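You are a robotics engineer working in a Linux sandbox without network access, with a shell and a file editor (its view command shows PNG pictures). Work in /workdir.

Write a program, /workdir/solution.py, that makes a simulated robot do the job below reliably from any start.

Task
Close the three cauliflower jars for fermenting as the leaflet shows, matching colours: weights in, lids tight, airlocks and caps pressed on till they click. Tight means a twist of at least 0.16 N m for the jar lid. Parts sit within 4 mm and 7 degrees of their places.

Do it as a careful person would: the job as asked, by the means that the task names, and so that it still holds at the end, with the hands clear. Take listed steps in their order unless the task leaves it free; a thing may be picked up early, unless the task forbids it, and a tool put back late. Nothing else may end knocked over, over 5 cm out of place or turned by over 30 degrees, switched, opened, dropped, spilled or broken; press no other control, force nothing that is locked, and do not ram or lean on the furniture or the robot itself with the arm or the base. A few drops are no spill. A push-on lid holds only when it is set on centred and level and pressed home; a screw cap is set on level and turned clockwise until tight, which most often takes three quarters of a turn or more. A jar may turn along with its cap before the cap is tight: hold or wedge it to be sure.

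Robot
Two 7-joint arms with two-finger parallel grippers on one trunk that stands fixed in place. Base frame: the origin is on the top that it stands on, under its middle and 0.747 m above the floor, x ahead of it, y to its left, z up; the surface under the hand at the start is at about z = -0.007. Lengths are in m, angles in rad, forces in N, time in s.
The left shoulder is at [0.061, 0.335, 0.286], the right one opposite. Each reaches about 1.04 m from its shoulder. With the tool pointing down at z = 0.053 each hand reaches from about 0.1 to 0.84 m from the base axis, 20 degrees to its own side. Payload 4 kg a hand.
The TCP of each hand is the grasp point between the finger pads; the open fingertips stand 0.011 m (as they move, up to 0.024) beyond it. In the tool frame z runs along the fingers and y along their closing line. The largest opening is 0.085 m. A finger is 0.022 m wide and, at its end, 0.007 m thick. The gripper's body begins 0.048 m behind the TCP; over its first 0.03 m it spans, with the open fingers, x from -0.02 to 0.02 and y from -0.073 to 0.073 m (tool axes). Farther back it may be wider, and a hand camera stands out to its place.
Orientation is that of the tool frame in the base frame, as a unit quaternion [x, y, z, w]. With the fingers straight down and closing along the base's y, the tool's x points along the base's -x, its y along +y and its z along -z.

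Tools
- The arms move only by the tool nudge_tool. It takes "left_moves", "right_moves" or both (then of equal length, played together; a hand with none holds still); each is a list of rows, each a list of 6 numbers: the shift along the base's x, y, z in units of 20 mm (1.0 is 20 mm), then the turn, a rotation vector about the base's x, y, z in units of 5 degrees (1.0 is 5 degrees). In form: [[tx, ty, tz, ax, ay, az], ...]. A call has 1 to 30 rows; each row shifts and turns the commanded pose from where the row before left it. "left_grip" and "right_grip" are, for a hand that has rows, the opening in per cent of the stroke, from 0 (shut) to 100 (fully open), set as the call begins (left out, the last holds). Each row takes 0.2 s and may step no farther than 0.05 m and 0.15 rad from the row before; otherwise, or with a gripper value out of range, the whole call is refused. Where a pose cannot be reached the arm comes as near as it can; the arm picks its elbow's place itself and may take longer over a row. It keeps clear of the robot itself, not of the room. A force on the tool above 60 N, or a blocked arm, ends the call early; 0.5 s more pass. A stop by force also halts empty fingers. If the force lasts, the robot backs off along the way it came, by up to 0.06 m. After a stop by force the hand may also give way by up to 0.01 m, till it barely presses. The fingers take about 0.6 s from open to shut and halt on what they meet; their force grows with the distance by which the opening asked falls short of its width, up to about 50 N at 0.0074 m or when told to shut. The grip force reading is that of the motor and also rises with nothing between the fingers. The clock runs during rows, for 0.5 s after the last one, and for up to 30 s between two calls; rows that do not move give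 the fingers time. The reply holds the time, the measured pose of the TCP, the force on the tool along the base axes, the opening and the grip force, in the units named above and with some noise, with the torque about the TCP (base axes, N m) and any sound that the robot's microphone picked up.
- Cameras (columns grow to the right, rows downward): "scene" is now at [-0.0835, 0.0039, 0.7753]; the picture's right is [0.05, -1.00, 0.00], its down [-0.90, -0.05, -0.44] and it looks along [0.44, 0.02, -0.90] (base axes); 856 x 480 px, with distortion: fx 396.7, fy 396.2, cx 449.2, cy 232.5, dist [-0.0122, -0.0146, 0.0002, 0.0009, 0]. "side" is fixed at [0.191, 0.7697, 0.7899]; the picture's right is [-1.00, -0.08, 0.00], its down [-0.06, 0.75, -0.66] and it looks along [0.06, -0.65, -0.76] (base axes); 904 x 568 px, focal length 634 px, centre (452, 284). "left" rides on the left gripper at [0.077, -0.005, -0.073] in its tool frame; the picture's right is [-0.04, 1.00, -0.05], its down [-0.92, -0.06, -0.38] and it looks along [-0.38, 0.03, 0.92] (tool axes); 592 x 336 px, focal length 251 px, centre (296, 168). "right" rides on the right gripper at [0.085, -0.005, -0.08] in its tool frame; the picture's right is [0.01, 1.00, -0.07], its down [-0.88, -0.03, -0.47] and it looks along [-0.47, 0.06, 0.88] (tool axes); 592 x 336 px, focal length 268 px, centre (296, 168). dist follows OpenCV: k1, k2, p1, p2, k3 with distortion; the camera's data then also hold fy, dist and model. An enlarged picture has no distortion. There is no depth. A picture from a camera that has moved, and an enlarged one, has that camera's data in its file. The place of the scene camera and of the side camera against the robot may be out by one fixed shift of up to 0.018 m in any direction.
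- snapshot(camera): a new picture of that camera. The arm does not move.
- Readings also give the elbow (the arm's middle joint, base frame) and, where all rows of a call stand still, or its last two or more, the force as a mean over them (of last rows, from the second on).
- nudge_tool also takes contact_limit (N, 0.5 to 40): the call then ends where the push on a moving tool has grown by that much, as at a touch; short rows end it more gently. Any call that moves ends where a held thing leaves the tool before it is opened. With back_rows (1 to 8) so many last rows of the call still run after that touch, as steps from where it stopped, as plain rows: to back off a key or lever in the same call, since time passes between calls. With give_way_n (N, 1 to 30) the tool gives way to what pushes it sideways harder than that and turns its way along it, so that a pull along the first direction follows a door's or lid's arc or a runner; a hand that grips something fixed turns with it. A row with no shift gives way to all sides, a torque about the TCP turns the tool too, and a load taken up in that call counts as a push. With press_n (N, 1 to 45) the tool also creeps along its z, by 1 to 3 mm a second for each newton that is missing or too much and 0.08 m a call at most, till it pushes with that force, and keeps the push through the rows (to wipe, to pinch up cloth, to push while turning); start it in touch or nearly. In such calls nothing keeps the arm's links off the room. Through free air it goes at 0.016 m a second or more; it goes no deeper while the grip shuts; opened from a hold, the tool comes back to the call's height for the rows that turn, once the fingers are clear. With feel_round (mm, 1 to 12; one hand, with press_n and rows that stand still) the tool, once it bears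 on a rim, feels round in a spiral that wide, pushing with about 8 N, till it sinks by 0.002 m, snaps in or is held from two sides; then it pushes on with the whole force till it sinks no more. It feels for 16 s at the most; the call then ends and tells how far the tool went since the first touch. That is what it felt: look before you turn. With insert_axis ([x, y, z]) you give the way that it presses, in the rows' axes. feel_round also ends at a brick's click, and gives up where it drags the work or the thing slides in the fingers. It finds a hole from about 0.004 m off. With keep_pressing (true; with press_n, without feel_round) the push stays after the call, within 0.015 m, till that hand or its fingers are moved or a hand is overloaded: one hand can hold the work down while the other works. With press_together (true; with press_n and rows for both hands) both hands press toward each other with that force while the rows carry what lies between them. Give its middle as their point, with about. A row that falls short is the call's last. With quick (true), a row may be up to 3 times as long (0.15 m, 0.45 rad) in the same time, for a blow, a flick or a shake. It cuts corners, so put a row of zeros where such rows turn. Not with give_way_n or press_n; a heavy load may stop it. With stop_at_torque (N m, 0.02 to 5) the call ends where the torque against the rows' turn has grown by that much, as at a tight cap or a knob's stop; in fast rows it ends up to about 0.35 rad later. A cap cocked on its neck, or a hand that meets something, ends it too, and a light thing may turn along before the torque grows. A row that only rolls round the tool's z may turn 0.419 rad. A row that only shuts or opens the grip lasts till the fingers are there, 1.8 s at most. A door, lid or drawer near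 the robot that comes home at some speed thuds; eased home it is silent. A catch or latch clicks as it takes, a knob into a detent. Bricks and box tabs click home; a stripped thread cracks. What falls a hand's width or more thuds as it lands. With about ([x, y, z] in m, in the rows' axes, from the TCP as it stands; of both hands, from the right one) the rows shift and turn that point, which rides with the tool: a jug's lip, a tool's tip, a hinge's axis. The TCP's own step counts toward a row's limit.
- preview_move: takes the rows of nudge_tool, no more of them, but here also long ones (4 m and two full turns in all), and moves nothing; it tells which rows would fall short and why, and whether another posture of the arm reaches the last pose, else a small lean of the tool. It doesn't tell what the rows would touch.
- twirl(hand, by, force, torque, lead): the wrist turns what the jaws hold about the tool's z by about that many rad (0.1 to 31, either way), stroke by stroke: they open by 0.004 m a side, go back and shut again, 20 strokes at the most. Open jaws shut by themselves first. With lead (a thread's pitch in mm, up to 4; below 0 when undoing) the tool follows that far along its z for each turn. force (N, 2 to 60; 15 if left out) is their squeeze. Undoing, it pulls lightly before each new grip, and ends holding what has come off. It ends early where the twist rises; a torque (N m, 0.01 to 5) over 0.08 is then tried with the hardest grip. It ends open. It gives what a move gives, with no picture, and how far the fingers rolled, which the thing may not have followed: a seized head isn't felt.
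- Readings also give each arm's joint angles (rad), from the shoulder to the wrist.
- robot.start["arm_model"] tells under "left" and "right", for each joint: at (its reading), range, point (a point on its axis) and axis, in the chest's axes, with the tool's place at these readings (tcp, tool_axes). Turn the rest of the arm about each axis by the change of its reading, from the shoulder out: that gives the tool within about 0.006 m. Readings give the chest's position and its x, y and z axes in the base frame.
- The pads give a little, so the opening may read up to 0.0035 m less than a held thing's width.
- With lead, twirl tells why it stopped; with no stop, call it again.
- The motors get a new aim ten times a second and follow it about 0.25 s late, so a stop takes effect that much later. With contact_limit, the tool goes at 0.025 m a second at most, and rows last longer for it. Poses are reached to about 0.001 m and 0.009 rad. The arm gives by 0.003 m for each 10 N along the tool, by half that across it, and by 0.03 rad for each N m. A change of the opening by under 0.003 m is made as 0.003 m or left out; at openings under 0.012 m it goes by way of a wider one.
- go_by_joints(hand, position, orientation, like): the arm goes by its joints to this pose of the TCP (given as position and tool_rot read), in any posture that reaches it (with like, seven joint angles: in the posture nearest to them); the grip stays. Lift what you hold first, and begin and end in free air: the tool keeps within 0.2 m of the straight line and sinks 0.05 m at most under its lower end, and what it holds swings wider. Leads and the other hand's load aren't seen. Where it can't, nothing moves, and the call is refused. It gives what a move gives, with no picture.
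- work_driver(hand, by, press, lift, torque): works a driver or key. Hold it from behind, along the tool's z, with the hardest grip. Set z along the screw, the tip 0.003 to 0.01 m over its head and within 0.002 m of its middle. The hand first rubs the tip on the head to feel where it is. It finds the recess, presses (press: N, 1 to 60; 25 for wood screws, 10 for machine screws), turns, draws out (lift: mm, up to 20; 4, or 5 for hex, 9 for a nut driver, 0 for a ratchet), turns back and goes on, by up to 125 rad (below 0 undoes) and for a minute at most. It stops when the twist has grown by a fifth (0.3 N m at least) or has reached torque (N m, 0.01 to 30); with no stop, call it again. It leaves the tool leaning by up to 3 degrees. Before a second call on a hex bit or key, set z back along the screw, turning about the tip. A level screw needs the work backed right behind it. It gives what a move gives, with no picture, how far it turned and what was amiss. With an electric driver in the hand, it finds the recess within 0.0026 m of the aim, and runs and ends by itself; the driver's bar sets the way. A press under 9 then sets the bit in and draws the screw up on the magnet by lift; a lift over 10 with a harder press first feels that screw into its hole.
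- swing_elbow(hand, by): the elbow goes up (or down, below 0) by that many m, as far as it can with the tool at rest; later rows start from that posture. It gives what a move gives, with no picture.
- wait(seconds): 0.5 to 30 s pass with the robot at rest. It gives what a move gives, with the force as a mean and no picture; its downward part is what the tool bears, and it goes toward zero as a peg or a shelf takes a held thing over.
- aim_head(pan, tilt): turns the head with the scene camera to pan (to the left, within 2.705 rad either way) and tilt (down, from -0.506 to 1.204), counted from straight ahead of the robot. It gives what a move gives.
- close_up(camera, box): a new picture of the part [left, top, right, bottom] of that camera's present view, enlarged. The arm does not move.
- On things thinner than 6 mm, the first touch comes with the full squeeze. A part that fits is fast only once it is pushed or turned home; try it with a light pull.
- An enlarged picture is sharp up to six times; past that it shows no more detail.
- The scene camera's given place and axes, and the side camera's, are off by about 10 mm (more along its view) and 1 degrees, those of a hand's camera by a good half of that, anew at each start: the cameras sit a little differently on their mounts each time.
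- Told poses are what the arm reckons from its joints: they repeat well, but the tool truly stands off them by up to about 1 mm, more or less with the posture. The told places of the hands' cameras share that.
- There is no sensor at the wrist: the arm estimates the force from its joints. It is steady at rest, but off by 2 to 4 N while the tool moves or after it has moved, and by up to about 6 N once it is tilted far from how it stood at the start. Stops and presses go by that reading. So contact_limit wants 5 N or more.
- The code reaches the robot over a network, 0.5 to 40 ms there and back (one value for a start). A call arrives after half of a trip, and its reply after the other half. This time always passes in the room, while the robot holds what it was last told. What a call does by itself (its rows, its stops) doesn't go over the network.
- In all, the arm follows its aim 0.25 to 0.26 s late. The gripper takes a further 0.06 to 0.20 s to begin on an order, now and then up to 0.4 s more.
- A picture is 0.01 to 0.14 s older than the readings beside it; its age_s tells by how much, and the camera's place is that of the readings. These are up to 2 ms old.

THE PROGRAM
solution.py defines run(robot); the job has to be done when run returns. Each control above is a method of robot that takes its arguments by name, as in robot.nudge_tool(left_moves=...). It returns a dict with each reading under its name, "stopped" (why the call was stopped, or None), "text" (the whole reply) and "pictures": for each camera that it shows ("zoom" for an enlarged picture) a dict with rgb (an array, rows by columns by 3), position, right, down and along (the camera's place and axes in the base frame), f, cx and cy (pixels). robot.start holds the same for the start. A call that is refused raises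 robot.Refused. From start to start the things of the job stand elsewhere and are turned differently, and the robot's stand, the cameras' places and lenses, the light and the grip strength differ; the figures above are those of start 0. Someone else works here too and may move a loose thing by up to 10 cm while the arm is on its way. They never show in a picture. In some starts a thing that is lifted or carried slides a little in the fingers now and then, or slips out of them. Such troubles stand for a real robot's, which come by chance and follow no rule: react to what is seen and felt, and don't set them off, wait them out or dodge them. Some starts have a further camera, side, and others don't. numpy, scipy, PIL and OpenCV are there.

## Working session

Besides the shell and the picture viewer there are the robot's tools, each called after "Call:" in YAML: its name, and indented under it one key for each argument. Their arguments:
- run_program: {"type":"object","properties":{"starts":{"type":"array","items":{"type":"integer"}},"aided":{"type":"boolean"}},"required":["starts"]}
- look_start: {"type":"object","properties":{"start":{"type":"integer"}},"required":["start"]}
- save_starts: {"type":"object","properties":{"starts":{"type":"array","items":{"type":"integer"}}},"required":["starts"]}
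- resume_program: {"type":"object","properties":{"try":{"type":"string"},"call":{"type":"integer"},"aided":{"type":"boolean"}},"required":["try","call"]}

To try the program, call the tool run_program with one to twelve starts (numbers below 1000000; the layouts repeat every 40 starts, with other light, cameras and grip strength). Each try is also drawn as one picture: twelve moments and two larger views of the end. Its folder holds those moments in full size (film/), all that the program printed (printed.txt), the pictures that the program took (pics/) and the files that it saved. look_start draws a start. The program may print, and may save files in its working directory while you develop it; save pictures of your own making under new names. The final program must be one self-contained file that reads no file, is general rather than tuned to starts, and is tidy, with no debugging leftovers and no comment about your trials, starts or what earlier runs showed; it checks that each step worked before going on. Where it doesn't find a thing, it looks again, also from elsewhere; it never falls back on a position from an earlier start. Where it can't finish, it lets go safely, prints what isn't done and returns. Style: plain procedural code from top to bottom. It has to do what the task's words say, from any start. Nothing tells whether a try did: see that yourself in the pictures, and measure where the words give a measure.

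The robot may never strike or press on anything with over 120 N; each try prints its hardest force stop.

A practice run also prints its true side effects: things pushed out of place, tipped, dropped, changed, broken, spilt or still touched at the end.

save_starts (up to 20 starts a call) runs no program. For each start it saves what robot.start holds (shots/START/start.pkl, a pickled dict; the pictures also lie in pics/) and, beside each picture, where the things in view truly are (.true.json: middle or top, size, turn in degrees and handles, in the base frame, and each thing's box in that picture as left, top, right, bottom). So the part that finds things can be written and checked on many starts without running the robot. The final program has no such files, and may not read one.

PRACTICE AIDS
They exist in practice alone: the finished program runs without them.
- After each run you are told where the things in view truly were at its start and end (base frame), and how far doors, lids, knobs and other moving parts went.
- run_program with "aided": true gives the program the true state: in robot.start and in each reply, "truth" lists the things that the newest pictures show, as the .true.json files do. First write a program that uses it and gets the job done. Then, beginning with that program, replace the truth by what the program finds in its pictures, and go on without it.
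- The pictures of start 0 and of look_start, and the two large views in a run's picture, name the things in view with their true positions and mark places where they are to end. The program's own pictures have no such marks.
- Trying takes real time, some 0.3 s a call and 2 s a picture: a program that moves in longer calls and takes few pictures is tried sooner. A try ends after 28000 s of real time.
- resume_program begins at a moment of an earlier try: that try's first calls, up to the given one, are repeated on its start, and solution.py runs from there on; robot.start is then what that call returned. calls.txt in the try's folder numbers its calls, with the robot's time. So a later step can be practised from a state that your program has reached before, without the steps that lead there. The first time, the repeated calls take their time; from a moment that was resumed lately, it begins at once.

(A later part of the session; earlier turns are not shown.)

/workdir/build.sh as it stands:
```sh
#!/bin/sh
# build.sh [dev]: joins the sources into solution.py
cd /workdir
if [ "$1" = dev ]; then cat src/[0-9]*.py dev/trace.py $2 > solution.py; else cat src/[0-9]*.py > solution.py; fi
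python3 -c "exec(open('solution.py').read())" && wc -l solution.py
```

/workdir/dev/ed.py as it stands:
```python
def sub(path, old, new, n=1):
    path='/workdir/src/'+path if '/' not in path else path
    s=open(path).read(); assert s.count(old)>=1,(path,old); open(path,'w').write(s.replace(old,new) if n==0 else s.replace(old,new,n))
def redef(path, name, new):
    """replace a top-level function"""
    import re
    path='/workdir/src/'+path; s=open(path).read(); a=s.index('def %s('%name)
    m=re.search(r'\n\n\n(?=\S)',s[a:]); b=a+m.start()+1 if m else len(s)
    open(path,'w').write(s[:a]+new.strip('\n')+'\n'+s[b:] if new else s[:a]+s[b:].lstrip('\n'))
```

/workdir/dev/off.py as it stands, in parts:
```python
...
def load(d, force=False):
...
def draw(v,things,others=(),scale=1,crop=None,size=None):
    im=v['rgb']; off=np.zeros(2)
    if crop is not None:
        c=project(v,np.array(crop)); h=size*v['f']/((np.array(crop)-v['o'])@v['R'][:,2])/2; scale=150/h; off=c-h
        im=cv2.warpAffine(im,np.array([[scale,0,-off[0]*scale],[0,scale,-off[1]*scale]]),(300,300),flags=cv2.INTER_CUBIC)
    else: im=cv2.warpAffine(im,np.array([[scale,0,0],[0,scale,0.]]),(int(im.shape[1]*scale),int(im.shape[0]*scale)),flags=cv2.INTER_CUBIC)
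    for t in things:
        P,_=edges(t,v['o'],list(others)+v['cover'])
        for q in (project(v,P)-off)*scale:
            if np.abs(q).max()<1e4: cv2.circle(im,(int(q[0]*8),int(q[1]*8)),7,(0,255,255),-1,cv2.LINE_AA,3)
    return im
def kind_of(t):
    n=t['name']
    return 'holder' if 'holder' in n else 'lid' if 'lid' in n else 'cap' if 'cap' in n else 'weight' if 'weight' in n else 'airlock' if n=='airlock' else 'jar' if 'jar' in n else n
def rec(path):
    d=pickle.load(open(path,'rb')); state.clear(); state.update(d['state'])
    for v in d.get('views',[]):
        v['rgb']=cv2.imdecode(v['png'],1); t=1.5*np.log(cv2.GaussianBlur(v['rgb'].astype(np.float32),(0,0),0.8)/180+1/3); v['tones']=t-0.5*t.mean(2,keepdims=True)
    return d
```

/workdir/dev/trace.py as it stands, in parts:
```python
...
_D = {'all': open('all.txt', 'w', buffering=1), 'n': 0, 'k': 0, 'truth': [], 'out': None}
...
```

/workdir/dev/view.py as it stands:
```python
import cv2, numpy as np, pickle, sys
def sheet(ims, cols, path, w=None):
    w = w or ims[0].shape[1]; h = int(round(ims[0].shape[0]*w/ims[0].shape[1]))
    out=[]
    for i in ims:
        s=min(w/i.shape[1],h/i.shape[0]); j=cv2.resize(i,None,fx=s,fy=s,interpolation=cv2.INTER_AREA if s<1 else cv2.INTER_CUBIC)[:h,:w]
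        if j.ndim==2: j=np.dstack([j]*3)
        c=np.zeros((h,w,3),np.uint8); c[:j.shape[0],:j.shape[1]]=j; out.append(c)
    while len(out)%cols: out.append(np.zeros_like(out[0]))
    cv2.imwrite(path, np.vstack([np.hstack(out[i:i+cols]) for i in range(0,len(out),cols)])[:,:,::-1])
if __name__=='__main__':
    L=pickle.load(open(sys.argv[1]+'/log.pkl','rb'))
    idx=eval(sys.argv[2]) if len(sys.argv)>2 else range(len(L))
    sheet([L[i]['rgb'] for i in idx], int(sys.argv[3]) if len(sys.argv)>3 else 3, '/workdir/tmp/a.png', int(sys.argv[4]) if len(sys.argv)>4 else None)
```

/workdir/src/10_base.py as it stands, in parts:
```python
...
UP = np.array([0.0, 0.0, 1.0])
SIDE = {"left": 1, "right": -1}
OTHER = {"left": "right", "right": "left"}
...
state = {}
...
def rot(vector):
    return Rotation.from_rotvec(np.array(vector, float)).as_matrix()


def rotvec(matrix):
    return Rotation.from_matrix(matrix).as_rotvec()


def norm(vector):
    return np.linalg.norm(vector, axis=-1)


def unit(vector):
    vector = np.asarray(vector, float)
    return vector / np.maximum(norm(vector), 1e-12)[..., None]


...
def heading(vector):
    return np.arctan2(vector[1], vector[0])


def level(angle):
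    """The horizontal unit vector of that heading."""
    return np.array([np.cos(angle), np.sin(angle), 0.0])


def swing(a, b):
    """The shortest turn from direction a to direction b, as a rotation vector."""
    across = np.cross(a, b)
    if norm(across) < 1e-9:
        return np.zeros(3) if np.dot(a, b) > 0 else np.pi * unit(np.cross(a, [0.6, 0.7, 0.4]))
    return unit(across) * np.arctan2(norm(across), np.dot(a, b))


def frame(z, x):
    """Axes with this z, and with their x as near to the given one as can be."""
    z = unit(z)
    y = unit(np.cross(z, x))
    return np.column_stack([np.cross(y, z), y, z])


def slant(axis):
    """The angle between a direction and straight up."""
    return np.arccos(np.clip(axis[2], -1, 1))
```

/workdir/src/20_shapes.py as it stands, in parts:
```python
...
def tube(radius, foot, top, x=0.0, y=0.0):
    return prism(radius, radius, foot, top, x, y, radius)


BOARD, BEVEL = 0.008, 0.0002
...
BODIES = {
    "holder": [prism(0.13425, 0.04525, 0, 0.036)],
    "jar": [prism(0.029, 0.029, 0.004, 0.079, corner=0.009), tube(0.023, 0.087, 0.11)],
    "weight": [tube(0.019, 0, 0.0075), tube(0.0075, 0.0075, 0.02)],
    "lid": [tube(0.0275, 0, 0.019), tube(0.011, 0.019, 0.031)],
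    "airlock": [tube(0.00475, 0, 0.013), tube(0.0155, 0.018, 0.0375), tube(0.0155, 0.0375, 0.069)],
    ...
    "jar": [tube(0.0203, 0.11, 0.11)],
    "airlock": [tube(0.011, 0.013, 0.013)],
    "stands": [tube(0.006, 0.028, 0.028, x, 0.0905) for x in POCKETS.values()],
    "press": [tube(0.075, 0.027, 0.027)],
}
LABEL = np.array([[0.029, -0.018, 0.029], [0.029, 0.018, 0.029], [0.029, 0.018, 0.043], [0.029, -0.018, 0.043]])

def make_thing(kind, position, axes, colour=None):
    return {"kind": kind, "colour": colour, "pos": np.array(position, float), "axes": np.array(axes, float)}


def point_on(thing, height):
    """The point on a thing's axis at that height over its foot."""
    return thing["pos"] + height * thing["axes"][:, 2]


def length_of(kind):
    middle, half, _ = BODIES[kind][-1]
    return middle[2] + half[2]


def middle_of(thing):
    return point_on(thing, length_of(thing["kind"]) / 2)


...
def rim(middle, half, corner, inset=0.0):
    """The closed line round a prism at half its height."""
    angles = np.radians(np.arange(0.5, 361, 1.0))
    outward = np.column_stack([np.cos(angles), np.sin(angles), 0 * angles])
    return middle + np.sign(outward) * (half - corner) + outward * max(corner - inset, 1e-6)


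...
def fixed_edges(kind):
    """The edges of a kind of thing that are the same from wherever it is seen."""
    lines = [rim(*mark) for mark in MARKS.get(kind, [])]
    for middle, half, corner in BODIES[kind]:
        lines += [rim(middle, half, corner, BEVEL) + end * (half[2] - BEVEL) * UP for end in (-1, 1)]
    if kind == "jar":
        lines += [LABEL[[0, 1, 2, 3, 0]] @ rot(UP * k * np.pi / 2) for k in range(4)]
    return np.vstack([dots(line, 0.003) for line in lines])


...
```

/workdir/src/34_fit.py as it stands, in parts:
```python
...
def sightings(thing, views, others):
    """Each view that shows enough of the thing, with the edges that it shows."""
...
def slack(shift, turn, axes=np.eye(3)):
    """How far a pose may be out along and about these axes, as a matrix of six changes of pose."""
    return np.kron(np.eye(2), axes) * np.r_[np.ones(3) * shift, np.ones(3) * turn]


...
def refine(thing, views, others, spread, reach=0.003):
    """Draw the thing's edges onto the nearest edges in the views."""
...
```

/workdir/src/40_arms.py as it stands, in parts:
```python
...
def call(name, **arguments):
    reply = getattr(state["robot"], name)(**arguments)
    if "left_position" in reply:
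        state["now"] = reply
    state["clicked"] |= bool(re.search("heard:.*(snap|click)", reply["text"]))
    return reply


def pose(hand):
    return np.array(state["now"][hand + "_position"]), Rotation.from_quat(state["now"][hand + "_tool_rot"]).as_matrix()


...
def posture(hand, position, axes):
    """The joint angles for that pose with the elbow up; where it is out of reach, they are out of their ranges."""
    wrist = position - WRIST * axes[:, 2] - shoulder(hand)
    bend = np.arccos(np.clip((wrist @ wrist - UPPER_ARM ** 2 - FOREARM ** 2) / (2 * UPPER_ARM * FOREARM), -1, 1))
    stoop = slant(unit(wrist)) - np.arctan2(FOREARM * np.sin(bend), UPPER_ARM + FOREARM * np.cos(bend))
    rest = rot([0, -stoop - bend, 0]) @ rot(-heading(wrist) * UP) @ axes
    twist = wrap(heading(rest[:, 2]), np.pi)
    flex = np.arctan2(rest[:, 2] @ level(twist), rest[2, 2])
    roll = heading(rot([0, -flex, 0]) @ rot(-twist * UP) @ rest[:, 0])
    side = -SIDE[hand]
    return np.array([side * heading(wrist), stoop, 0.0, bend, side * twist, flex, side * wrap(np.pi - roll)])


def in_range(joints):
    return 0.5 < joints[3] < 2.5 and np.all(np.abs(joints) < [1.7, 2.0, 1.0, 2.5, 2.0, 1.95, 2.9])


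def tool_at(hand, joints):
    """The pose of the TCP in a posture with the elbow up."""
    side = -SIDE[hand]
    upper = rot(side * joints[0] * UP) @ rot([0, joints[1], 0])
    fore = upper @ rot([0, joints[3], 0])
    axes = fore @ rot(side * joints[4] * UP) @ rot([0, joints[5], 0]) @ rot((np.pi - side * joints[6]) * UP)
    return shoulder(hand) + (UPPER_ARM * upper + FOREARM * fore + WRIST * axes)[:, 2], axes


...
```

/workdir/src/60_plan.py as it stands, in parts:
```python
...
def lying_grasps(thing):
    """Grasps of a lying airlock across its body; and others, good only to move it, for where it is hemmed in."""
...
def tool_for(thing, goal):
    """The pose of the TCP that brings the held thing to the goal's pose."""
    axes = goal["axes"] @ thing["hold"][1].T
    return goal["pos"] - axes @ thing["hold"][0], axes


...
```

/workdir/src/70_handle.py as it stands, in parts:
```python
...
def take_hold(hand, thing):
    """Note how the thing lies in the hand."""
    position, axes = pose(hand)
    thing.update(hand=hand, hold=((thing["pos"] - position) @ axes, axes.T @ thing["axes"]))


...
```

View /workdir/tmp/a.png

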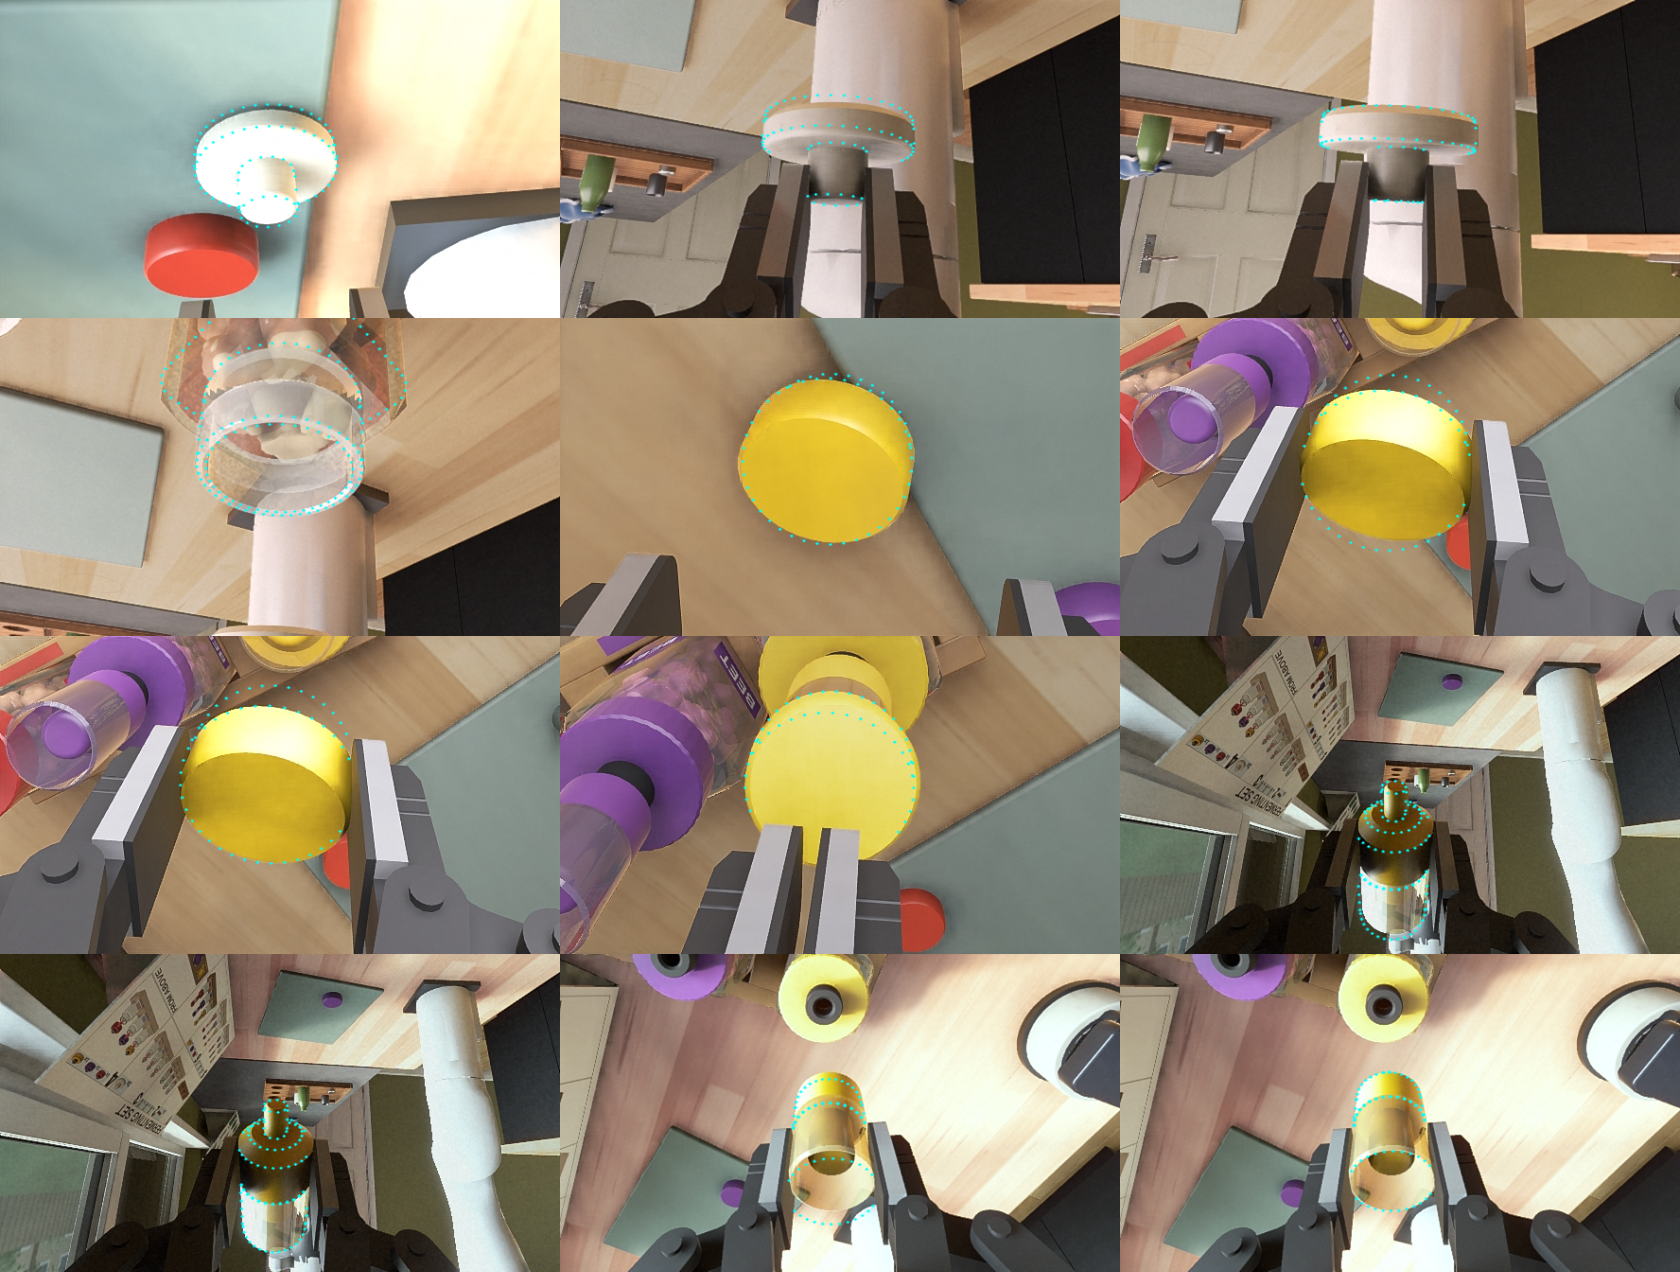

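```bash
cd /workdir && cat > dev/t14.py <<'EOF'
exec(open('/workdir/dev/off.py').read())
np.set_printoptions(precision=1)
for run in sorted(glob.glob('/workdir/runs/%s*'%sys.argv[1])):
  print(run[-8:],end=' ')
  for p in sorted(glob.glob(run+'/v*_hold.pkl')):
    d=pickle.load(open(p,'rb')); t=d['thing']
    c=[x for x in d['truth'] if kind_of(x)==t['kind']]
    if not c: print(p[-13:-9],'none',end='; '); continue
    x=min(c,key=lambda x:norm(x['centre']-middle_of(t)))
    e=(x['centre']-middle_of(t))@d['pose'][1]*1000; dt=x['tilt']-np.degrees(slant(t['axes'][:,2]))
    if norm(e)>float(sys.argv[2]) or abs(dt)>2.5: print(p[-13:-9],t['kind'][:3],t['hand'][0],e,'%.0f'%dt,end='; ')
  print()
EOF
python3 dev/t14.py 014 1.6
```

```text
4_start0 0227 lid r [-1.  -1.3 -0.8] -0; 
4_start1 0311 air r [ 0.5 -0.1  0.3] 3; 0314 air r [ 0.7 -0.1  0.4] 3; 0362 air r [0.7 0.2 0.3] 3; 0365 air r [0.7 0.1 0.3] 3; 0377 air l [-2.4  1.1  1.9] 2; 
_start10 0076 jar l [-1.  -0.8  1.5] -0; 0096 jar l [-1.4  0.3  1. ] -0; 0243 wei l [-1.3  0.3  0.9] 3; 0263 lid r [-2.2 -0.3  1. ] -0; 0362 air r [1.5 0.5 2. ] 1; 0365 air r [ 4.2  1.  -2.3] 0; 0373 air l [ 0.8 -0.4  4.2] -0; 0416 air r [ 2.9  0.7 -1.9] 1; 0426 air l [-0.1 -0.1  4.2] 1; 0479 air r [ 2.9 -0.1 -0.8] 3; 0482 air r [ 2.6 -0.  -0.9] 3; 0490 air l [-0.8  0.6  3.5] 2; 0513 cap r [0.1 0.6 1.7] -0; 0522 cap r [-0.9  1.2  1.6] 1; 0531 cap r [-1.   0.5  1.1] 3; 
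_start15 0099 jar l [-1.3 -1.   4.3] 1; 0141 wei l [-1.8  0.   2.3] -0; 0211 wei l [-1.4 -0.7  0.9] -0; 
4_start2 0114 jar l [-1.2 -0.8 -0.9] -0; 0133 wei l [ 0.7  0.4 -1.4] -0; 0155 wei l [ 2.2  0.3 -1.3] -0; 0179 wei l [ 1.2 -0.2 -1.6] 3; 0188 wei l [ 4.6 -0.5 -5.9] 5; 0217 wei l [ 0.8 -1.5 -1. ] -0; 0362 air l [ 0.9 -0.2 -3. ] 1; 0387 air r [-0.3  0.2 -2. ] 1; 0447 air l [ 0.2 -0.9 -1.6] 1; 0469 cap r [-0.2 -0.5 -4.8] 29; 0478 cap r [-0.2 -0.6 -4.1] 25; 
4_start3 0074 jar l [-1.5  0.1  0.7] -0; 0122 jar l [-1.8  0.5  0.3] -0; 0162 wei l [-1.7 -0.6  2.7] 1; 0209 lid r [-1.3  0.1  1. ] -0; 0424 cap l [-1.8 -0.3  1.5] 1; 
```

```bash
cd /workdir && grep -A8 "PART weight red" runs/014_start15/out.txt | cut -c1-170 | head -12; grep -A3 "PART airlock yellow" runs/014_start0/out.txt| cut -c1-170; cat > dev/t15.py <<'EOF'
exec(open('/workdir/dev/off.py').read())
np.set_printoptions(precision=2)
for giver in SIDE:
  taker=OTHER[giver]; t=make_thing('airlock',[0.35,-0.2,0.02],frame(level(0),UP))
  for g in lying_grasps(t):
    if g['way']!='across' or abs(g['axes'][2,1])>0.01 or abs((g['pos']+0.0177*g['axes'][:,2])[0]-0.379)>0.002: continue
    t['hold']=((t['pos']-g['pos'])@g['axes'],g['axes'].T@t['axes'])
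    axis = unit([0, SIDE[taker], 1]); own_z = t["hold"][1][2]
    goal = make_thing(t["kind"], [0.36, -0.07 * SIDE[taker], 0.31], frame(axis, -UP) @ rot(-heading(own_z) * UP))
    p,A=tool_for(t,goal); q=posture(giver,p,A)
    across=A[:,1]; B=frame(-axis,across*np.sign(across[0])); q2=posture(taker,point_on(goal,0.19),B); q3=posture(taker,point_on(goal,0.07),B)
    print(giver,A[:,2],A[:,0],q,in_range(q),q2,in_range(q2),in_range(q3))
EOF
python3 dev/t15.py
```

```text
 173  294.9 PART weight red cpu 25
 173  294.9    grasp left upright at [153.9 231.8  36.3] lean 28 open 0.031 cost 1.5 cpu 0.1
 177  304.8    check weight d [ 1.2 -3.8  0. ] m0.57 t0/0 e[-21.9   6.   -0.1]
 186  313.4 TROUBLE weight red the fingers have missed it ['fit_part', 'pick', 'close_on']
 199  340.4    found weight None m0.69 t0/0 e[ 0.2 -0.9 -0.1]; missing []
 199  340.4 PART weight red cpu 29
 199  340.4    grasp left upright at [221.5 212.1  35.9] lean 14 open 0.031 cost 0.8 cpu 0.1
 202  351.1    check weight d [ 1. -0.  0.] m0.58 t0/0 e[ 1.1 -1.  -0.1]
 211  360.7    hold weight d [-0.2  0.  -0. ] [-0.  0.  0.] m0.41 t0/0 e[ 0.9 -1.2  0.6] w 0.0144
 212  360.7    check jar d [-0.9  0.4 -0. ] m0.58 t0/0 e[ 1.3 -0.9 -0.1]
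 221  368.9    check weight d [ 0.7 -1.4  0. ] m0.29 t0/0 e[ 1.3 -1.3 -0.1]
 221  368.9 PART lid yellow cpu 29
 303  604.2 PART airlock yellow cpu 34
 303  604.2    grasp right across at [ 376.7 -213.2   39.1] lean 8 open 0.047 cost 0.9 cpu 0.1
 307  616.7    check airlock d [ 0.4 -0.3  0. ] m0.70 t98/99 e[ 0.5  0.4 -0.2]
 312  622.8 TROUBLE airlock yellow it found no way there; nothing moved ['fit_part', 'hand_over', 'travel']
--
 330  653.3 PART airlock yellow cpu 38
 330  653.3    grasp right across at [ 329.1 -207.1   34.2] lean 2 open 0.047 cost 0.3 cpu 0.1
 333  669.4    check airlock d [-0.4 -1.2  0. ] m0.69 t92/90 e[ 0.4 -0.  -0.7]
 342  686.3    hold airlock d [0.2 0.  0. ] [-0. -0. -0.] m0.57 t45/43 e[ 0.4 -0.3 -0.8] w 0.0304
left [ 0.   -0.71 -0.71] [ 0.    0.71 -0.71] [ 0.16  0.06  0.    1.99  0.88  1.13 -1.32] True [ 0.15 -0.02  0.    1.73  0.8   1.36 -0.01] True True
left [ 0.   -0.83 -0.55] [ 0.    0.55 -0.83] [ 0.03  0.12  0.    2.11  1.1   1.21 -1.01] True [ 0.15 -0.02  0.    1.73  0.8   1.36 -0.01] True True
left [ 0.   -0.55 -0.83] [-0.    0.83 -0.55] [ 0.32  0.05  0.    1.86  0.63  1.12 -1.64] True [ 0.15 -0.02  0.    1.73  0.8   1.36 -0.01] True True
left [ 0.   -0.92 -0.39] [ 0.    0.39 -0.92] [-0.07  0.23  0.    2.2   1.25  1.31 -0.75] True [ 0.15 -0.02  0.    1.73  0.8   1.36 -0.01] True True
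left [ 0.   -0.39 -0.92] [-0.    0.92 -0.39] [ 0.47  0.07  0.    1.74  0.39  1.17 -1.91] True [ 0.15 -0.02  0.    1.73  0.8   1.36 -0.01] True True
left [ 0.   -0.71 -0.71] [ 0.   -0.71  0.71] [0.16 0.06 0.   1.99 0.88 1.13 1.82] True [ 0.15 -0.02  0.    1.73  0.8   1.36 -0.01] True True
left [ 0.   -0.83 -0.55] [-0.   -0.55  0.83] [0.03 0.12 0.   2.11 1.1  1.21 2.13] True [ 0.15 -0.02  0.    1.73  0.8   1.36 -0.01] True True
left [ 0.   -0.55 -0.83] [ 0.   -0.83  0.55] [0.32 0.05 0.   1.86 0.63 1.12 1.5 ] True [ 0.15 -0.02  0.    1.73  0.8   1.36 -0.01] True True
left [ 0.   -0.92 -0.39] [-0.   -0.39  0.92] [-0.07  0.23  0.    2.2   1.25  1.31  2.4 ] True [ 0.15 -0.02  0.    1.73  0.8   1.36 -0.01] True True
left [ 0.   -0.39 -0.92] [ 0.   -0.92  0.39] [0.47 0.07 0.   1.74 0.39 1.17 1.23] True [ 0.15 -0.02  0.    1.73  0.8   1.36 -0.01] True True
right [-0.    0.71 -0.71] [ 0.   -0.71 -0.71] [ 0.16  0.06  0.    1.99  0.88  1.13 -1.32] True [ 0.15 -0.02  0.    1.73  0.8   1.36 -0.01] True True
right [-0.    0.83 -0.55] [-0.   -0.55 -0.83] [ 0.03  0.12  0.    2.11  1.1   1.21 -1.01] True [ 0.15 -0.02  0.    1.73  0.8   1.36 -0.01] True True
right [-0.    0.55 -0.83] [ 0.   -0.83 -0.55] [ 0.32  0.05  0.    1.86  0.63  1.12 -1.64] True [ 0.15 -0.02  0.    1.73  0.8   1.36 -0.01] True True
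right [-0.    0.92 -0.39] [-0.   -0.39 -0.92] [-0.07  0.23  0.    2.2   1.25  1.31 -0.75] True [ 0.15 -0.02  0.    1.73  0.8   1.36 -0.01] True True
right [-0.    0.39 -0.92] [ 0.   -0.92 -0.39] [ 0.47  0.07  0.    1.74  0.39  1.17 -1.91] True [ 0.15 -0.02  0.    1.73  0.8   1.36 -0.01] True True
right [-0.    0.71 -0.71] [0.   0.71 0.71] [0.16 0.06 0.   1.99 0.88 1.13 1.82] True [ 0.15 -0.02  0.    1.73  0.8   1.36 -0.01] True True
right [-0.    0.83 -0.55] [0.   0.55 0.83] [0.03 0.12 0.   2.11 1.1  1.21 2.13] True [ 0.15 -0.02  0.    1.73  0.8   1.36 -0.01] True True
right [-0.    0.55 -0.83] [-0.    0.83  0.55] [0.32 0.05 0.   1.86 0.63 1.12 1.5 ] True [ 0.15 -0.02  0.    1.73  0.8   1.36 -0.01] True True
right [-0.    0.92 -0.39] [0.   0.39 0.92] [-0.07  0.23  0.    2.2   1.25  1.31  2.4 ] True [ 0.15 -0.02  0.    1.73  0.8   1.36 -0.01] True True
right [-0.    0.39 -0.92] [-0.    0.92  0.39] [0.47 0.07 0.   1.74 0.39 1.17 1.23] True [ 0.15 -0.02  0.    1.73  0.8   1.36 -0.01] True True
```

```bash
cd /workdir && cat >> dev/trace.py <<'EOF'
def _restore(robot, path):
    state.clear(); state.update(_pickle.load(open(path,'rb'))['state']); state.update(robot=robot, now=robot.start)
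    _D['out'] = open('out.txt', 'w', buffering=1)
EOF
cat > dev/x_probe.py <<'EOF'
def run(robot):
    np.set_printoptions(precision=3)
    _restore(robot,'/workdir/runs/014_start0/v0307_check.pkl')
    d=_pickle.load(open('/workdir/runs/014_start0/v0307_check.pkl','rb')); t=d['fit']; t['pos']=t['pos']+0.1606*UP
    h='right'; take_hold(h,t); p0,A0=pose(h); q0=state['now']['right_joint angles']
    print(q0,p0,A0,state['now']['left_joint angles'])
    axis = unit([0, 1, 1]); own_z = t["hold"][1][2]
    goal = make_thing(t["kind"], [0.36, -0.07, 0.31], frame(axis, -UP) @ rot(-heading(own_z) * UP))
    p,A=tool_for(t,goal); q=posture(h,p,A); print(p,A,q)
    def go(p,A,**k):
        try:
            t0=state['now']['time']; r=call('go_by_joints',hand=h,position=p.tolist(),orientation=Rotation.from_matrix(A).as_quat().tolist(),**k); print('ok',r['time']-t0,r['right_joint angles'],r['stopped']); return True
        except robot.Refused as e: print('refused',e)
    def back(): go(p0,A0,like=list(q0))
    if go(p,A,like=q.tolist()): back()
    if go(p,A,like=q.tolist()): back()
    for s in (0.75,0.5):
        m=np.array(posture(h,p0,A0))*(1-s)+q*s
        if go(*tool_at(h,m),like=m.tolist()): go(p,A,like=q.tolist()); back()
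    if go(p,A): back()
EOF
./build.sh dev dev/x_probe.py
```

```text
1487 solution.py
```

Call:
resume_program:
  try: "runs/014_start0"
  call: 311
  aided: true

```text
start 0: the program ran to its end; ended at 643 s after 10 calls; force stops 0; side effects: jars lock yellow is still touched; picture: runs/015_start0/film.png
truly, at the start (base frame, m): jar holder middle [0.24, 0.041, 0.011], turned 48.0 degrees; turmeric cauliflower jar middle [0.307, 0.341, 0.056], turned 147.0 degrees; pickle weight middle [0.186, 0.328, 0.011], turned -133.0 degrees; beet cauliflower jar middle [0.334, 0.256, 0.056], turned 97.0 degrees; pickle weight middle [0.194, -0.345, 0.011], turned 91.0 degrees; chilli cauliflower jar middle [0.374, 0.457, 0.053], turned 126.0 degrees; pickle weight middle [0.263, 0.222, 0.011], turned 159.0 degrees; jar lid middle [0.29, -0.165, 0.017], turned 44.0 degrees; airlock middle [0.377, -0.21, 0.022], turned -89.0 degrees; airlock cap middle [0.188, 0.414, 0.007], turned -179.0 degrees; jar lid middle [0.286, -0.339, 0.017], turned 10.0 degrees; airlock middle [0.388, -0.265, 0.043], turned -89.0 degrees; airlock cap middle [0.208, -0.241, 0.007], turned 120.0 degrees; jar lid middle [0.3, -0.252, 0.017], turned -20.0 degrees; airlock middle [0.389, -0.353, 0.043], turned -89.0 degrees; airlock cap middle [0.359, -0.101, -0.001], turned 82.0 degrees
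truly, at the end (base frame, m): jar holder middle [0.24, 0.041, 0.011], turned 48.0 degrees; turmeric cauliflower jar middle [0.182, -0.025, 0.062], turned 47.0 degrees; pickle weight middle [0.24, 0.043, 0.106], turned 161.0 degrees; beet cauliflower jar middle [0.241, 0.042, 0.062], turned 48.0 degrees; pickle weight middle [0.297, 0.106, 0.106], turned 140.0 degrees; chilli cauliflower jar middle [0.298, 0.107, 0.062], turned 47.0 degrees; pickle weight middle [0.181, -0.024, 0.106], turned 118.0 degrees; jar lid middle [0.182, -0.025, 0.118], turned -111.0 degrees; airlock middle [0.36, -0.045, 0.335], turned -93.0 degrees; airlock cap middle [0.188, 0.414, 0.007], turned -179.0 degrees; jar lid middle [0.241, 0.042, 0.118], turned -76.0 degrees; airlock middle [0.388, -0.265, 0.043], turned -89.0 degrees; airlock cap middle [0.208, -0.241, 0.007], turned 120.0 degrees; jar lid middle [0.298, 0.107, 0.118], turned -152.0 degrees; airlock middle [0.389, -0.353, 0.043], turned -89.0 degrees; airlock cap middle [0.359, -0.101, -0.001], turned 82.0 degrees
[-0.014, 0.195, -0.279, 2.044, -0.099, 0.869, 1.312] [ 0.378 -0.214  0.2  ] [[ 0.06   0.998  0.007]
 [ 0.989 -0.061  0.135]
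 [ 0.135 -0.001 -0.991]] [-0.354, -0.11, 0.042, 1.92, 0.003, 1.332, 0.393]
[ 0.36  -0.057  0.348] [[ 0.003 -1.     0.   ]
 [-0.706 -0.002  0.708]
 [-0.708 -0.002 -0.706]] [ 0.179  0.054  0.     1.976  0.879  1.131 -1.343]
refused it found no way there; nothing moved
refused it found no way there; nothing moved
ok 7.300000000000068 [-0.78, 0.229, -1.131, 1.97, -0.475, 0.935, -0.88] None
ok 2.2999999999999545 [-0.761, 0.143, -1.033, 1.953, -0.761, 1.031, -1.447] None
refused it found no way there; nothing moved
ok 5.0 [-0.353, 0.162, -0.632, 1.997, -0.41, 0.956, -0.103] None
ok 5.0 [-0.763, 0.143, -1.035, 1.955, -0.761, 1.03, -1.44] None
refused it found no way there; nothing moved
ok 0.7000000000000455 [-0.761, 0.145, -1.035, 1.953, -0.761, 1.03, -1.44] None
refused it found no way there; nothing moved
```

```bash
cd /workdir && cat > dev/t15.py <<'EOF'
exec(open('/workdir/dev/off.py').read())
np.set_printoptions(precision=3)
S=pickle.load(open(glob.glob('/workdir/shots/*/start.pkl')[0],'rb')); M=S['arm_model']
def fk(h,q):
    m=M[h]; p=np.array(m['tcp']); A=np.array(m['tool_axes']).T
    for j,a in list(zip(m['joints'],q))[::-1]:
        R=rot(np.array(j['axis'])*(a-j['at'])); p=j['point']+R@(p-j['point']); A=R@A
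    return p+S['chest position'],A
for h in SIDE:
    for j in M[h]['joints']: print(j)
    for q in ([0.3,0.2,0,1.9,0,1.1,0.5],[0.3,0.2,0,1.9,0.7,1.1,0.5]):
        a,b=fk(h,q),tool_at(h,q); print(h,a[0],b[0],rotvec(a[1]@b[1].T))
EOF
python3 dev/t15.py
```

```text
Traceback (most recent call last):
  File "/workdir/dev/t15.py", line 10, in <module>
    for j in M[h]['joints']: print(j)
             ~~~~^^^^^^^^^^
KeyError: 'joints'
```

```bash
cd /workdir && python3 -c "
import pickle,glob
S=pickle.load(open(glob.glob('/workdir/shots/*/start.pkl')[0],'rb')); print(S['arm_model'])" | cut -c1-2500
```

```text
{'left': {'at': [1.97205, -0.66357, 1.28997, 1.6626, 0.636, 1.66731, 2.46004], 'range': [[-3.05433, 3.05433], [-2.19911, 2.19911], [-3.05433, 3.05433], [0.03491, 2.53073], [-3.05433, 3.05433], [-2.04204, 2.04204], [-3.05433, 3.05433]], 'point': [[0.06, 0.33, -0.1283], [0.0649, 0.3279, 0.0], [0.1214, 0.4447, 0.1658], [0.1685, 0.5602, 0.3353], [0.3263, 0.426, 0.3594], [0.4082, 0.3596, 0.3698], [0.4081, 0.3592, 0.2023]], 'axis': [[0.0, 0.0, -1.0], [0.9206, -0.3906, 0.0], [0.2406, 0.567, 0.7878], [0.5508, 0.5886, -0.5918], [0.7738, -0.6258, 0.0978], [0.6289, 0.7775, -0.0008], [0.0005, -0.0015, -1.0]], 'slides': [False, False, False, False, False, False, False], 'tcp': [0.4082, 0.359, 0.0603], 'tool_axes': [[-1.0, -0.0014, -0.0005], [-0.0014, 1.0, -0.0015], [0.0005, -0.0015, -1.0]]}, 'right': {'at': [0.42551, 0.46199, -0.28065, 1.39888, 0.12846, 1.298, 2.42828], 'range': [[-3.05433, 3.05433], [-2.19911, 2.19911], [-3.05433, 3.05433], [0.03491, 2.53073], [-3.05433, 3.05433], [-2.04204, 2.04204], [-3.05433, 3.05433]], 'point': [[0.06, -0.33, -0.1283], [0.0622, -0.3349, 0.0], [0.1503, -0.302, 0.1884], [0.2317, -0.2583, 0.3775], [0.3796, -0.1221, 0.3222], [0.4567, -0.0553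, 0.2938], [0.4566, -0.0551, 0.1263]], 'axis': [[0.0, 0.0, 1.0], [-0.4129, 0.9108, 0.0], [-0.406, -0.184, -0.8952], [-0.6225, 0.7728, 0.1235], [-0.7287, -0.6299, 0.2688], [-0.654, 0.7565, 0.0001], [-0.0004, -0.0005, 1.0]], 'slides': [False, False, False, False, False, False, False], 'tcp': [0.4567, -0.055, -0.0157], 'tool_axes': [[-1.0, 0.0005, -0.0004], [0.0005, 1.0, 0.0005], [0.0004, 0.0005, -1.0]]}}
```

```bash
cd /workdir && python3 - <<'EOF'
exec(open('/workdir/dev/ed.py').read())
sub('40_arms.py','bend, side * twist, flex','bend, -side * twist, flex')
sub('40_arms.py','rot(side * joints[4] * UP)','rot(-side * joints[4] * UP)')
EOF
cat > dev/t10.py <<'EOF'
exec(open('/workdir/dev/off.py').read())
ims=[]
for kind,n in (('lid',3),('cap',3),('airlock',6)):
  L=[]
  for p in sorted(glob.glob('/workdir/runs/014_*/v*_hold.pkl')):
    d=pickle.load(open(p,'rb')); t=d['thing']
    if t['kind']!=kind: continue
    x=min([x for x in d['truth'] if kind_of(x)==t['kind']],key=lambda x:norm(x['centre']-middle_of(t)))
    if norm(x['centre']-middle_of(t))<0.0015: L.append(p)
  for p in L[::max(len(L)//n,1)][:n]:
    d=rec(p); t=d['thing']; v=d['views'][0]; print(p[-28:],v['rgb'].shape)
    ims.append(cv2.resize(draw(v,[t],[],crop=middle_of(t),size=0.075 if kind!='cap' else 0.055),(450,450)))
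sheet(ims,4,'/workdir/tmp/a.png',450)
EOF
sed -i 's/scale=150\/h/scale=225\/h/; s/(300,300),flags/(450,450),flags/' dev/off.py; python3 dev/t10.py
```

```text
ns/014_start0/v0257_hold.pkl (336, 592, 3)
s/014_start10/v0295_hold.pkl (336, 592, 3)
ns/014_start2/v0237_hold.pkl (336, 592, 3)
ns/014_start0/v0427_hold.pkl (336, 592, 3)
ns/014_start1/v0422_hold.pkl (336, 592, 3)
s/014_start15/v0435_hold.pkl (336, 592, 3)
ns/014_start0/v0342_hold.pkl (336, 592, 3)
ns/014_start0/v0406_hold.pkl (336, 592, 3)
ns/014_start1/v0362_hold.pkl (336, 592, 3)
s/014_start15/v0344_hold.pkl (336, 592, 3)
s/014_start15/v0411_hold.pkl (336, 592, 3)
ns/014_start2/v0436_hold.pkl (336, 592, 3)
```

View /workdir/tmp/a.png

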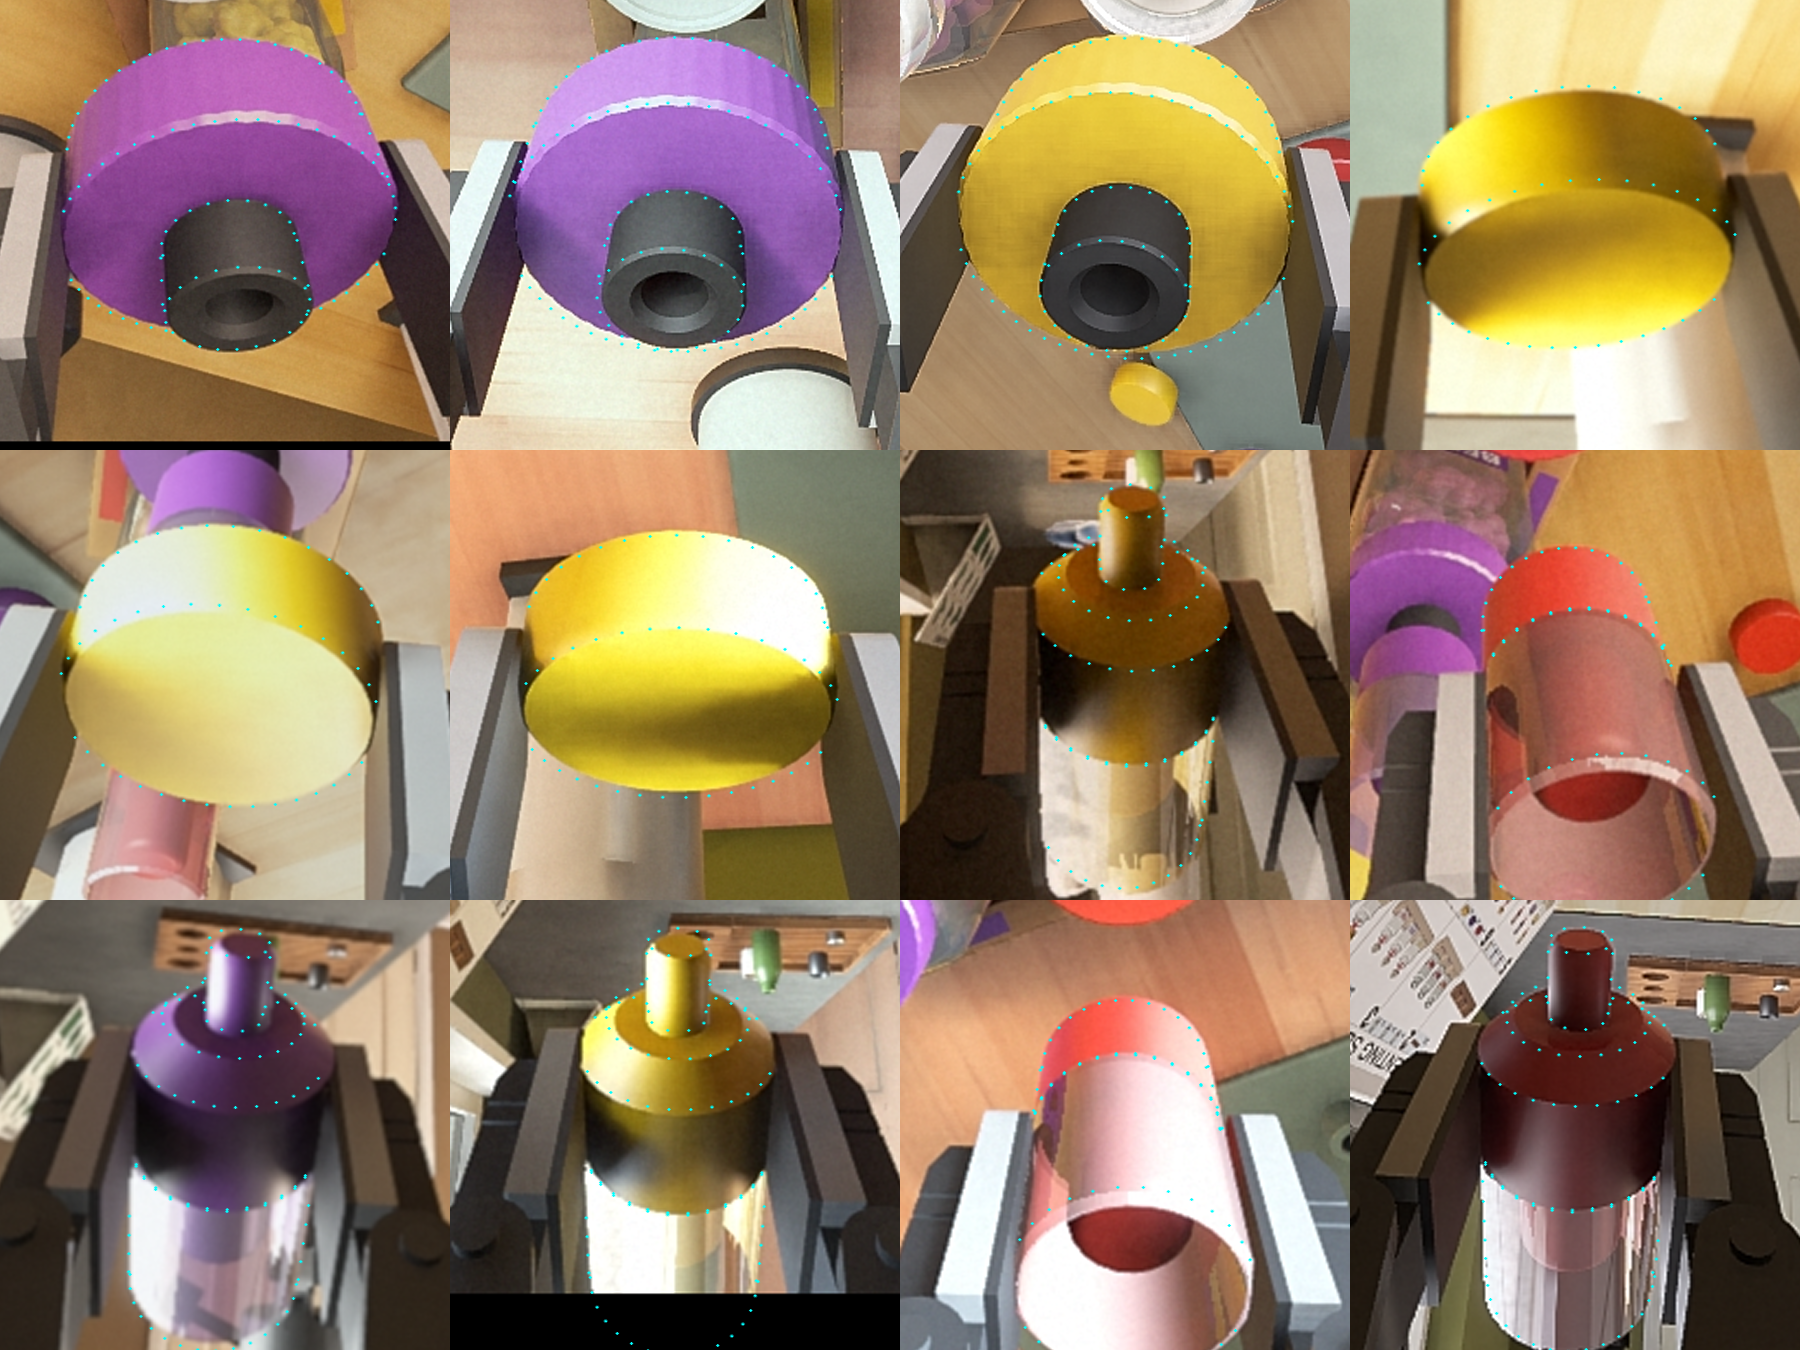

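```bash
cd /workdir && python3 - <<'EOF'
exec(open('/workdir/dev/ed.py').read())
sub('20_shapes.py','''    "airlock": [tube(0.011, 0.013, 0.013)],
''','')
sub('20_shapes.py','''LABEL = np''','''# The small parts are bevelled, so their edges are given one by one: radius and height in mm.
RINGS = {
    "weight": [(18.8, 0.2), (18.8, 7.3), (7.3, 7.7), (7.3, 19.8)],
    "lid": [(27.3, 0.2), (27.3, 18.8), (10.8, 19.2), (10.8, 30.8)],
    "airlock": [(4.5, 0.2), (4.7, 12.8), (10.2, 13), (15.3, 18.2), (15.3, 37.5), (15.3, 68.8)],
    "cap": [(18.8, 0.2), (18.8, 12.8)],
}
LABEL = np''')
sub('20_shapes.py','''    for middle, half, corner in BODIES[kind]:
        lines += [rim(middle, half, corner, BEVEL)''','''    lines += [rim(*tube(radius, height, height)) / 1000 for radius, height in RINGS.get(kind, [])]
    for middle, half, corner in [] if kind in RINGS else BODIES[kind]:
        lines += [rim(middle, half, corner, BEVEL)''')
EOF
cat > dev/t11.py <<'EOF'
exec(open('/workdir/dev/off.py').read())
cv2.setNumThreads(1)
for kind in sys.argv[2:]:
  D=[]
  for p in sorted(glob.glob('/workdir/runs/%s*/v*_hold.pkl'%sys.argv[1])+glob.glob('/workdir/runs/%s*/v*_check.pkl'%sys.argv[1])):
    d=pickle.load(open(p,'rb'))
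    if d['thing']['kind']!=kind or d['fit'] is None or (kind=='weight' and d['thing'].get('jar')): continue
    d=rec(p); t=d['thing']
    x=min([x for x in d['truth'] if kind_of(x)==t['kind']],key=lambda x:norm(x['centre']-middle_of(t)))
    if abs(x['tilt']-np.degrees(slant(t['axes'][:,2])))>1.2 or norm(x['centre']-middle_of(t))>0.003: continue
    t={**t,'axes':rot(swing(t['axes'][:,2],UP))@t['axes'] if x['tilt']==0 else t['axes']}; t['pos']=np.array(x['centre'])-t['axes'][:,2]*length_of(kind)/2
    D.append((t,d['views'],d['others'],'hold' in p))
  H=[x for x in D if x[3]]; C=[x for x in D if not x[3]]; D=H[::1+len(H)//20]+C[::1+len(C)//14]
  print(kind,len(H),len(C))
  def score(p):
    RINGS[kind]=p.reshape(-1,2); fixed_edges.cache_clear()
    F=[refine(t,v,o,slack([0.001,0.001,0.0005],0.0),0.0015) for t,v,o,_ in D]; score.F=F
    return np.mean([f['match']*sum(len(s[1]) for s in sightings(f,v,o))/n for f,(t,v,o,_),n in zip(F,D,N)])
  N=[sum(len(s[1]) for s in sightings(t,v,o)) for t,v,o,_ in D]
  p=np.array(RINGS[kind],float).ravel(); p0=p.copy()
  def score(p):
    RINGS[kind]=p.reshape(-1,2); fixed_edges.cache_clear()
    F=[refine(t,v,o,slack([0.001,0.001,0.0005],0.0),0.0015) for t,v,o,_ in D]; score.F=F
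    n=np.mean([sum(len(s[1]) for s in sightings(f,v,o))/n for f,(t,v,o,_),n in zip(F,D,N)])
    return np.mean([f['match'] for f in F])-max(abs(n-1)-0.04,0)
  best=score(p); print(p,best)
  for step in (0.5,0.5,0.25):
    for i in range(len(p)):
        for s in (1,-1):
            while True:
                q=p.copy(); q[i]+=s*step; b=score(q)
                if b<=best+0.001 or abs(q[i]-p0[i])>2.1: break
                p,best=q,b
    print(p,best)
  score(p); E=np.array([np.r_[(f['pos']-t['pos'])@frame(UP,t['pos']-v[0]['o'])*1000,f['match']] for f,(t,v,_,_) in zip(score.F,D)]); h=np.array([x[3] for x in D])
  print('hold',E[h].mean(0).round(2),E[h].std(0).round(2),'check',E[~h].mean(0).round(2),E[~h].std(0).round(2))
EOF
export OMP_NUM_THREADS=1 OPENBLAS_NUM_THREADS=1; python3 dev/t11.py '01[24]' weight cap lid & python3 dev/t11.py '01[24]' airlock > tmp/l.txt; wait; cat tmp/l.txt
```

```text
weight 21 22
[18.8  0.2 18.8  7.3  7.3  7.7  7.3 19.8] 0.5735475493628772
[18.8  2.2 18.8  7.3  7.3  8.2  6.8 19.8] 0.6954343353453564
[18.8  2.2 18.8  7.3  7.3  8.2  6.8 19.8] 0.6954343353453564
[18.8   2.2  18.8   7.3   7.3   8.2   6.55 20.05] 0.7062122307427793
hold [-0.14 -0.08  0.    0.66] [0.51 0.41 0.13 0.06] check [-0.1   0.1   0.11  0.75] [0.49 0.53 0.14 0.06]
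cap 7 12
[18.8  0.2 18.8 12.8] 0.6799964374224379
[18.8  0.7 17.8 13.3] 0.8917064633038961
[18.8  0.7 17.8 13.3] 0.8917064633038961
[18.8  0.7 17.8 13.3] 0.8917064633038961
hold [-0.7  -0.05 -0.23  0.87] [0.5  0.46 0.26 0.04] check [-0.76 -0.15 -0.05  0.9 ] [0.69 0.38 0.22 0.03]
lid 23 62
[27.3  0.2 27.3 18.8 10.8 19.2 10.8 30.8] 0.7988752909607291
[27.8  0.2 26.8 18.8 10.8 19.2 10.8 30.8] 0.8696641159607584
[27.8  0.7 26.8 18.8 10.8 19.2 10.8 30.8] 0.8742159859611602
[27.8   0.7  26.8  18.8  10.8  19.2  11.05 30.8 ] 0.87524449438706
hold [-0.2  -0.21 -0.38  0.86] [0.52 0.19 0.24 0.02] check [-0.18 -0.04 -0.09  0.89] [0.33 0.55 0.2  0.02]
airlock 24 19
[ 4.5  0.2  4.7 12.8 10.2 13.  15.3 18.2 15.3 37.5 15.3 68.8] 0.6511288352058796
[ 3.   0.2  5.2 13.3  9.7 13.5 15.8 18.7 15.3 37.5 15.3 68.8] 0.6954143845040309
[ 3.   0.7  5.2 13.3  9.7 13.5 15.8 18.7 15.3 37.5 15.3 68.8] 0.6966382418441971
[ 3.    0.7   5.2  13.3   9.7  13.75 15.55 18.2  15.3  37.5  15.3  68.55] 0.7115269348833321
hold [-0.15 -0.01 -0.16  0.72] [0.55 0.43 0.39 0.09] check [ 0.19 -0.16  0.01  0.72] [0.69 0.76 0.09 0.12]
```

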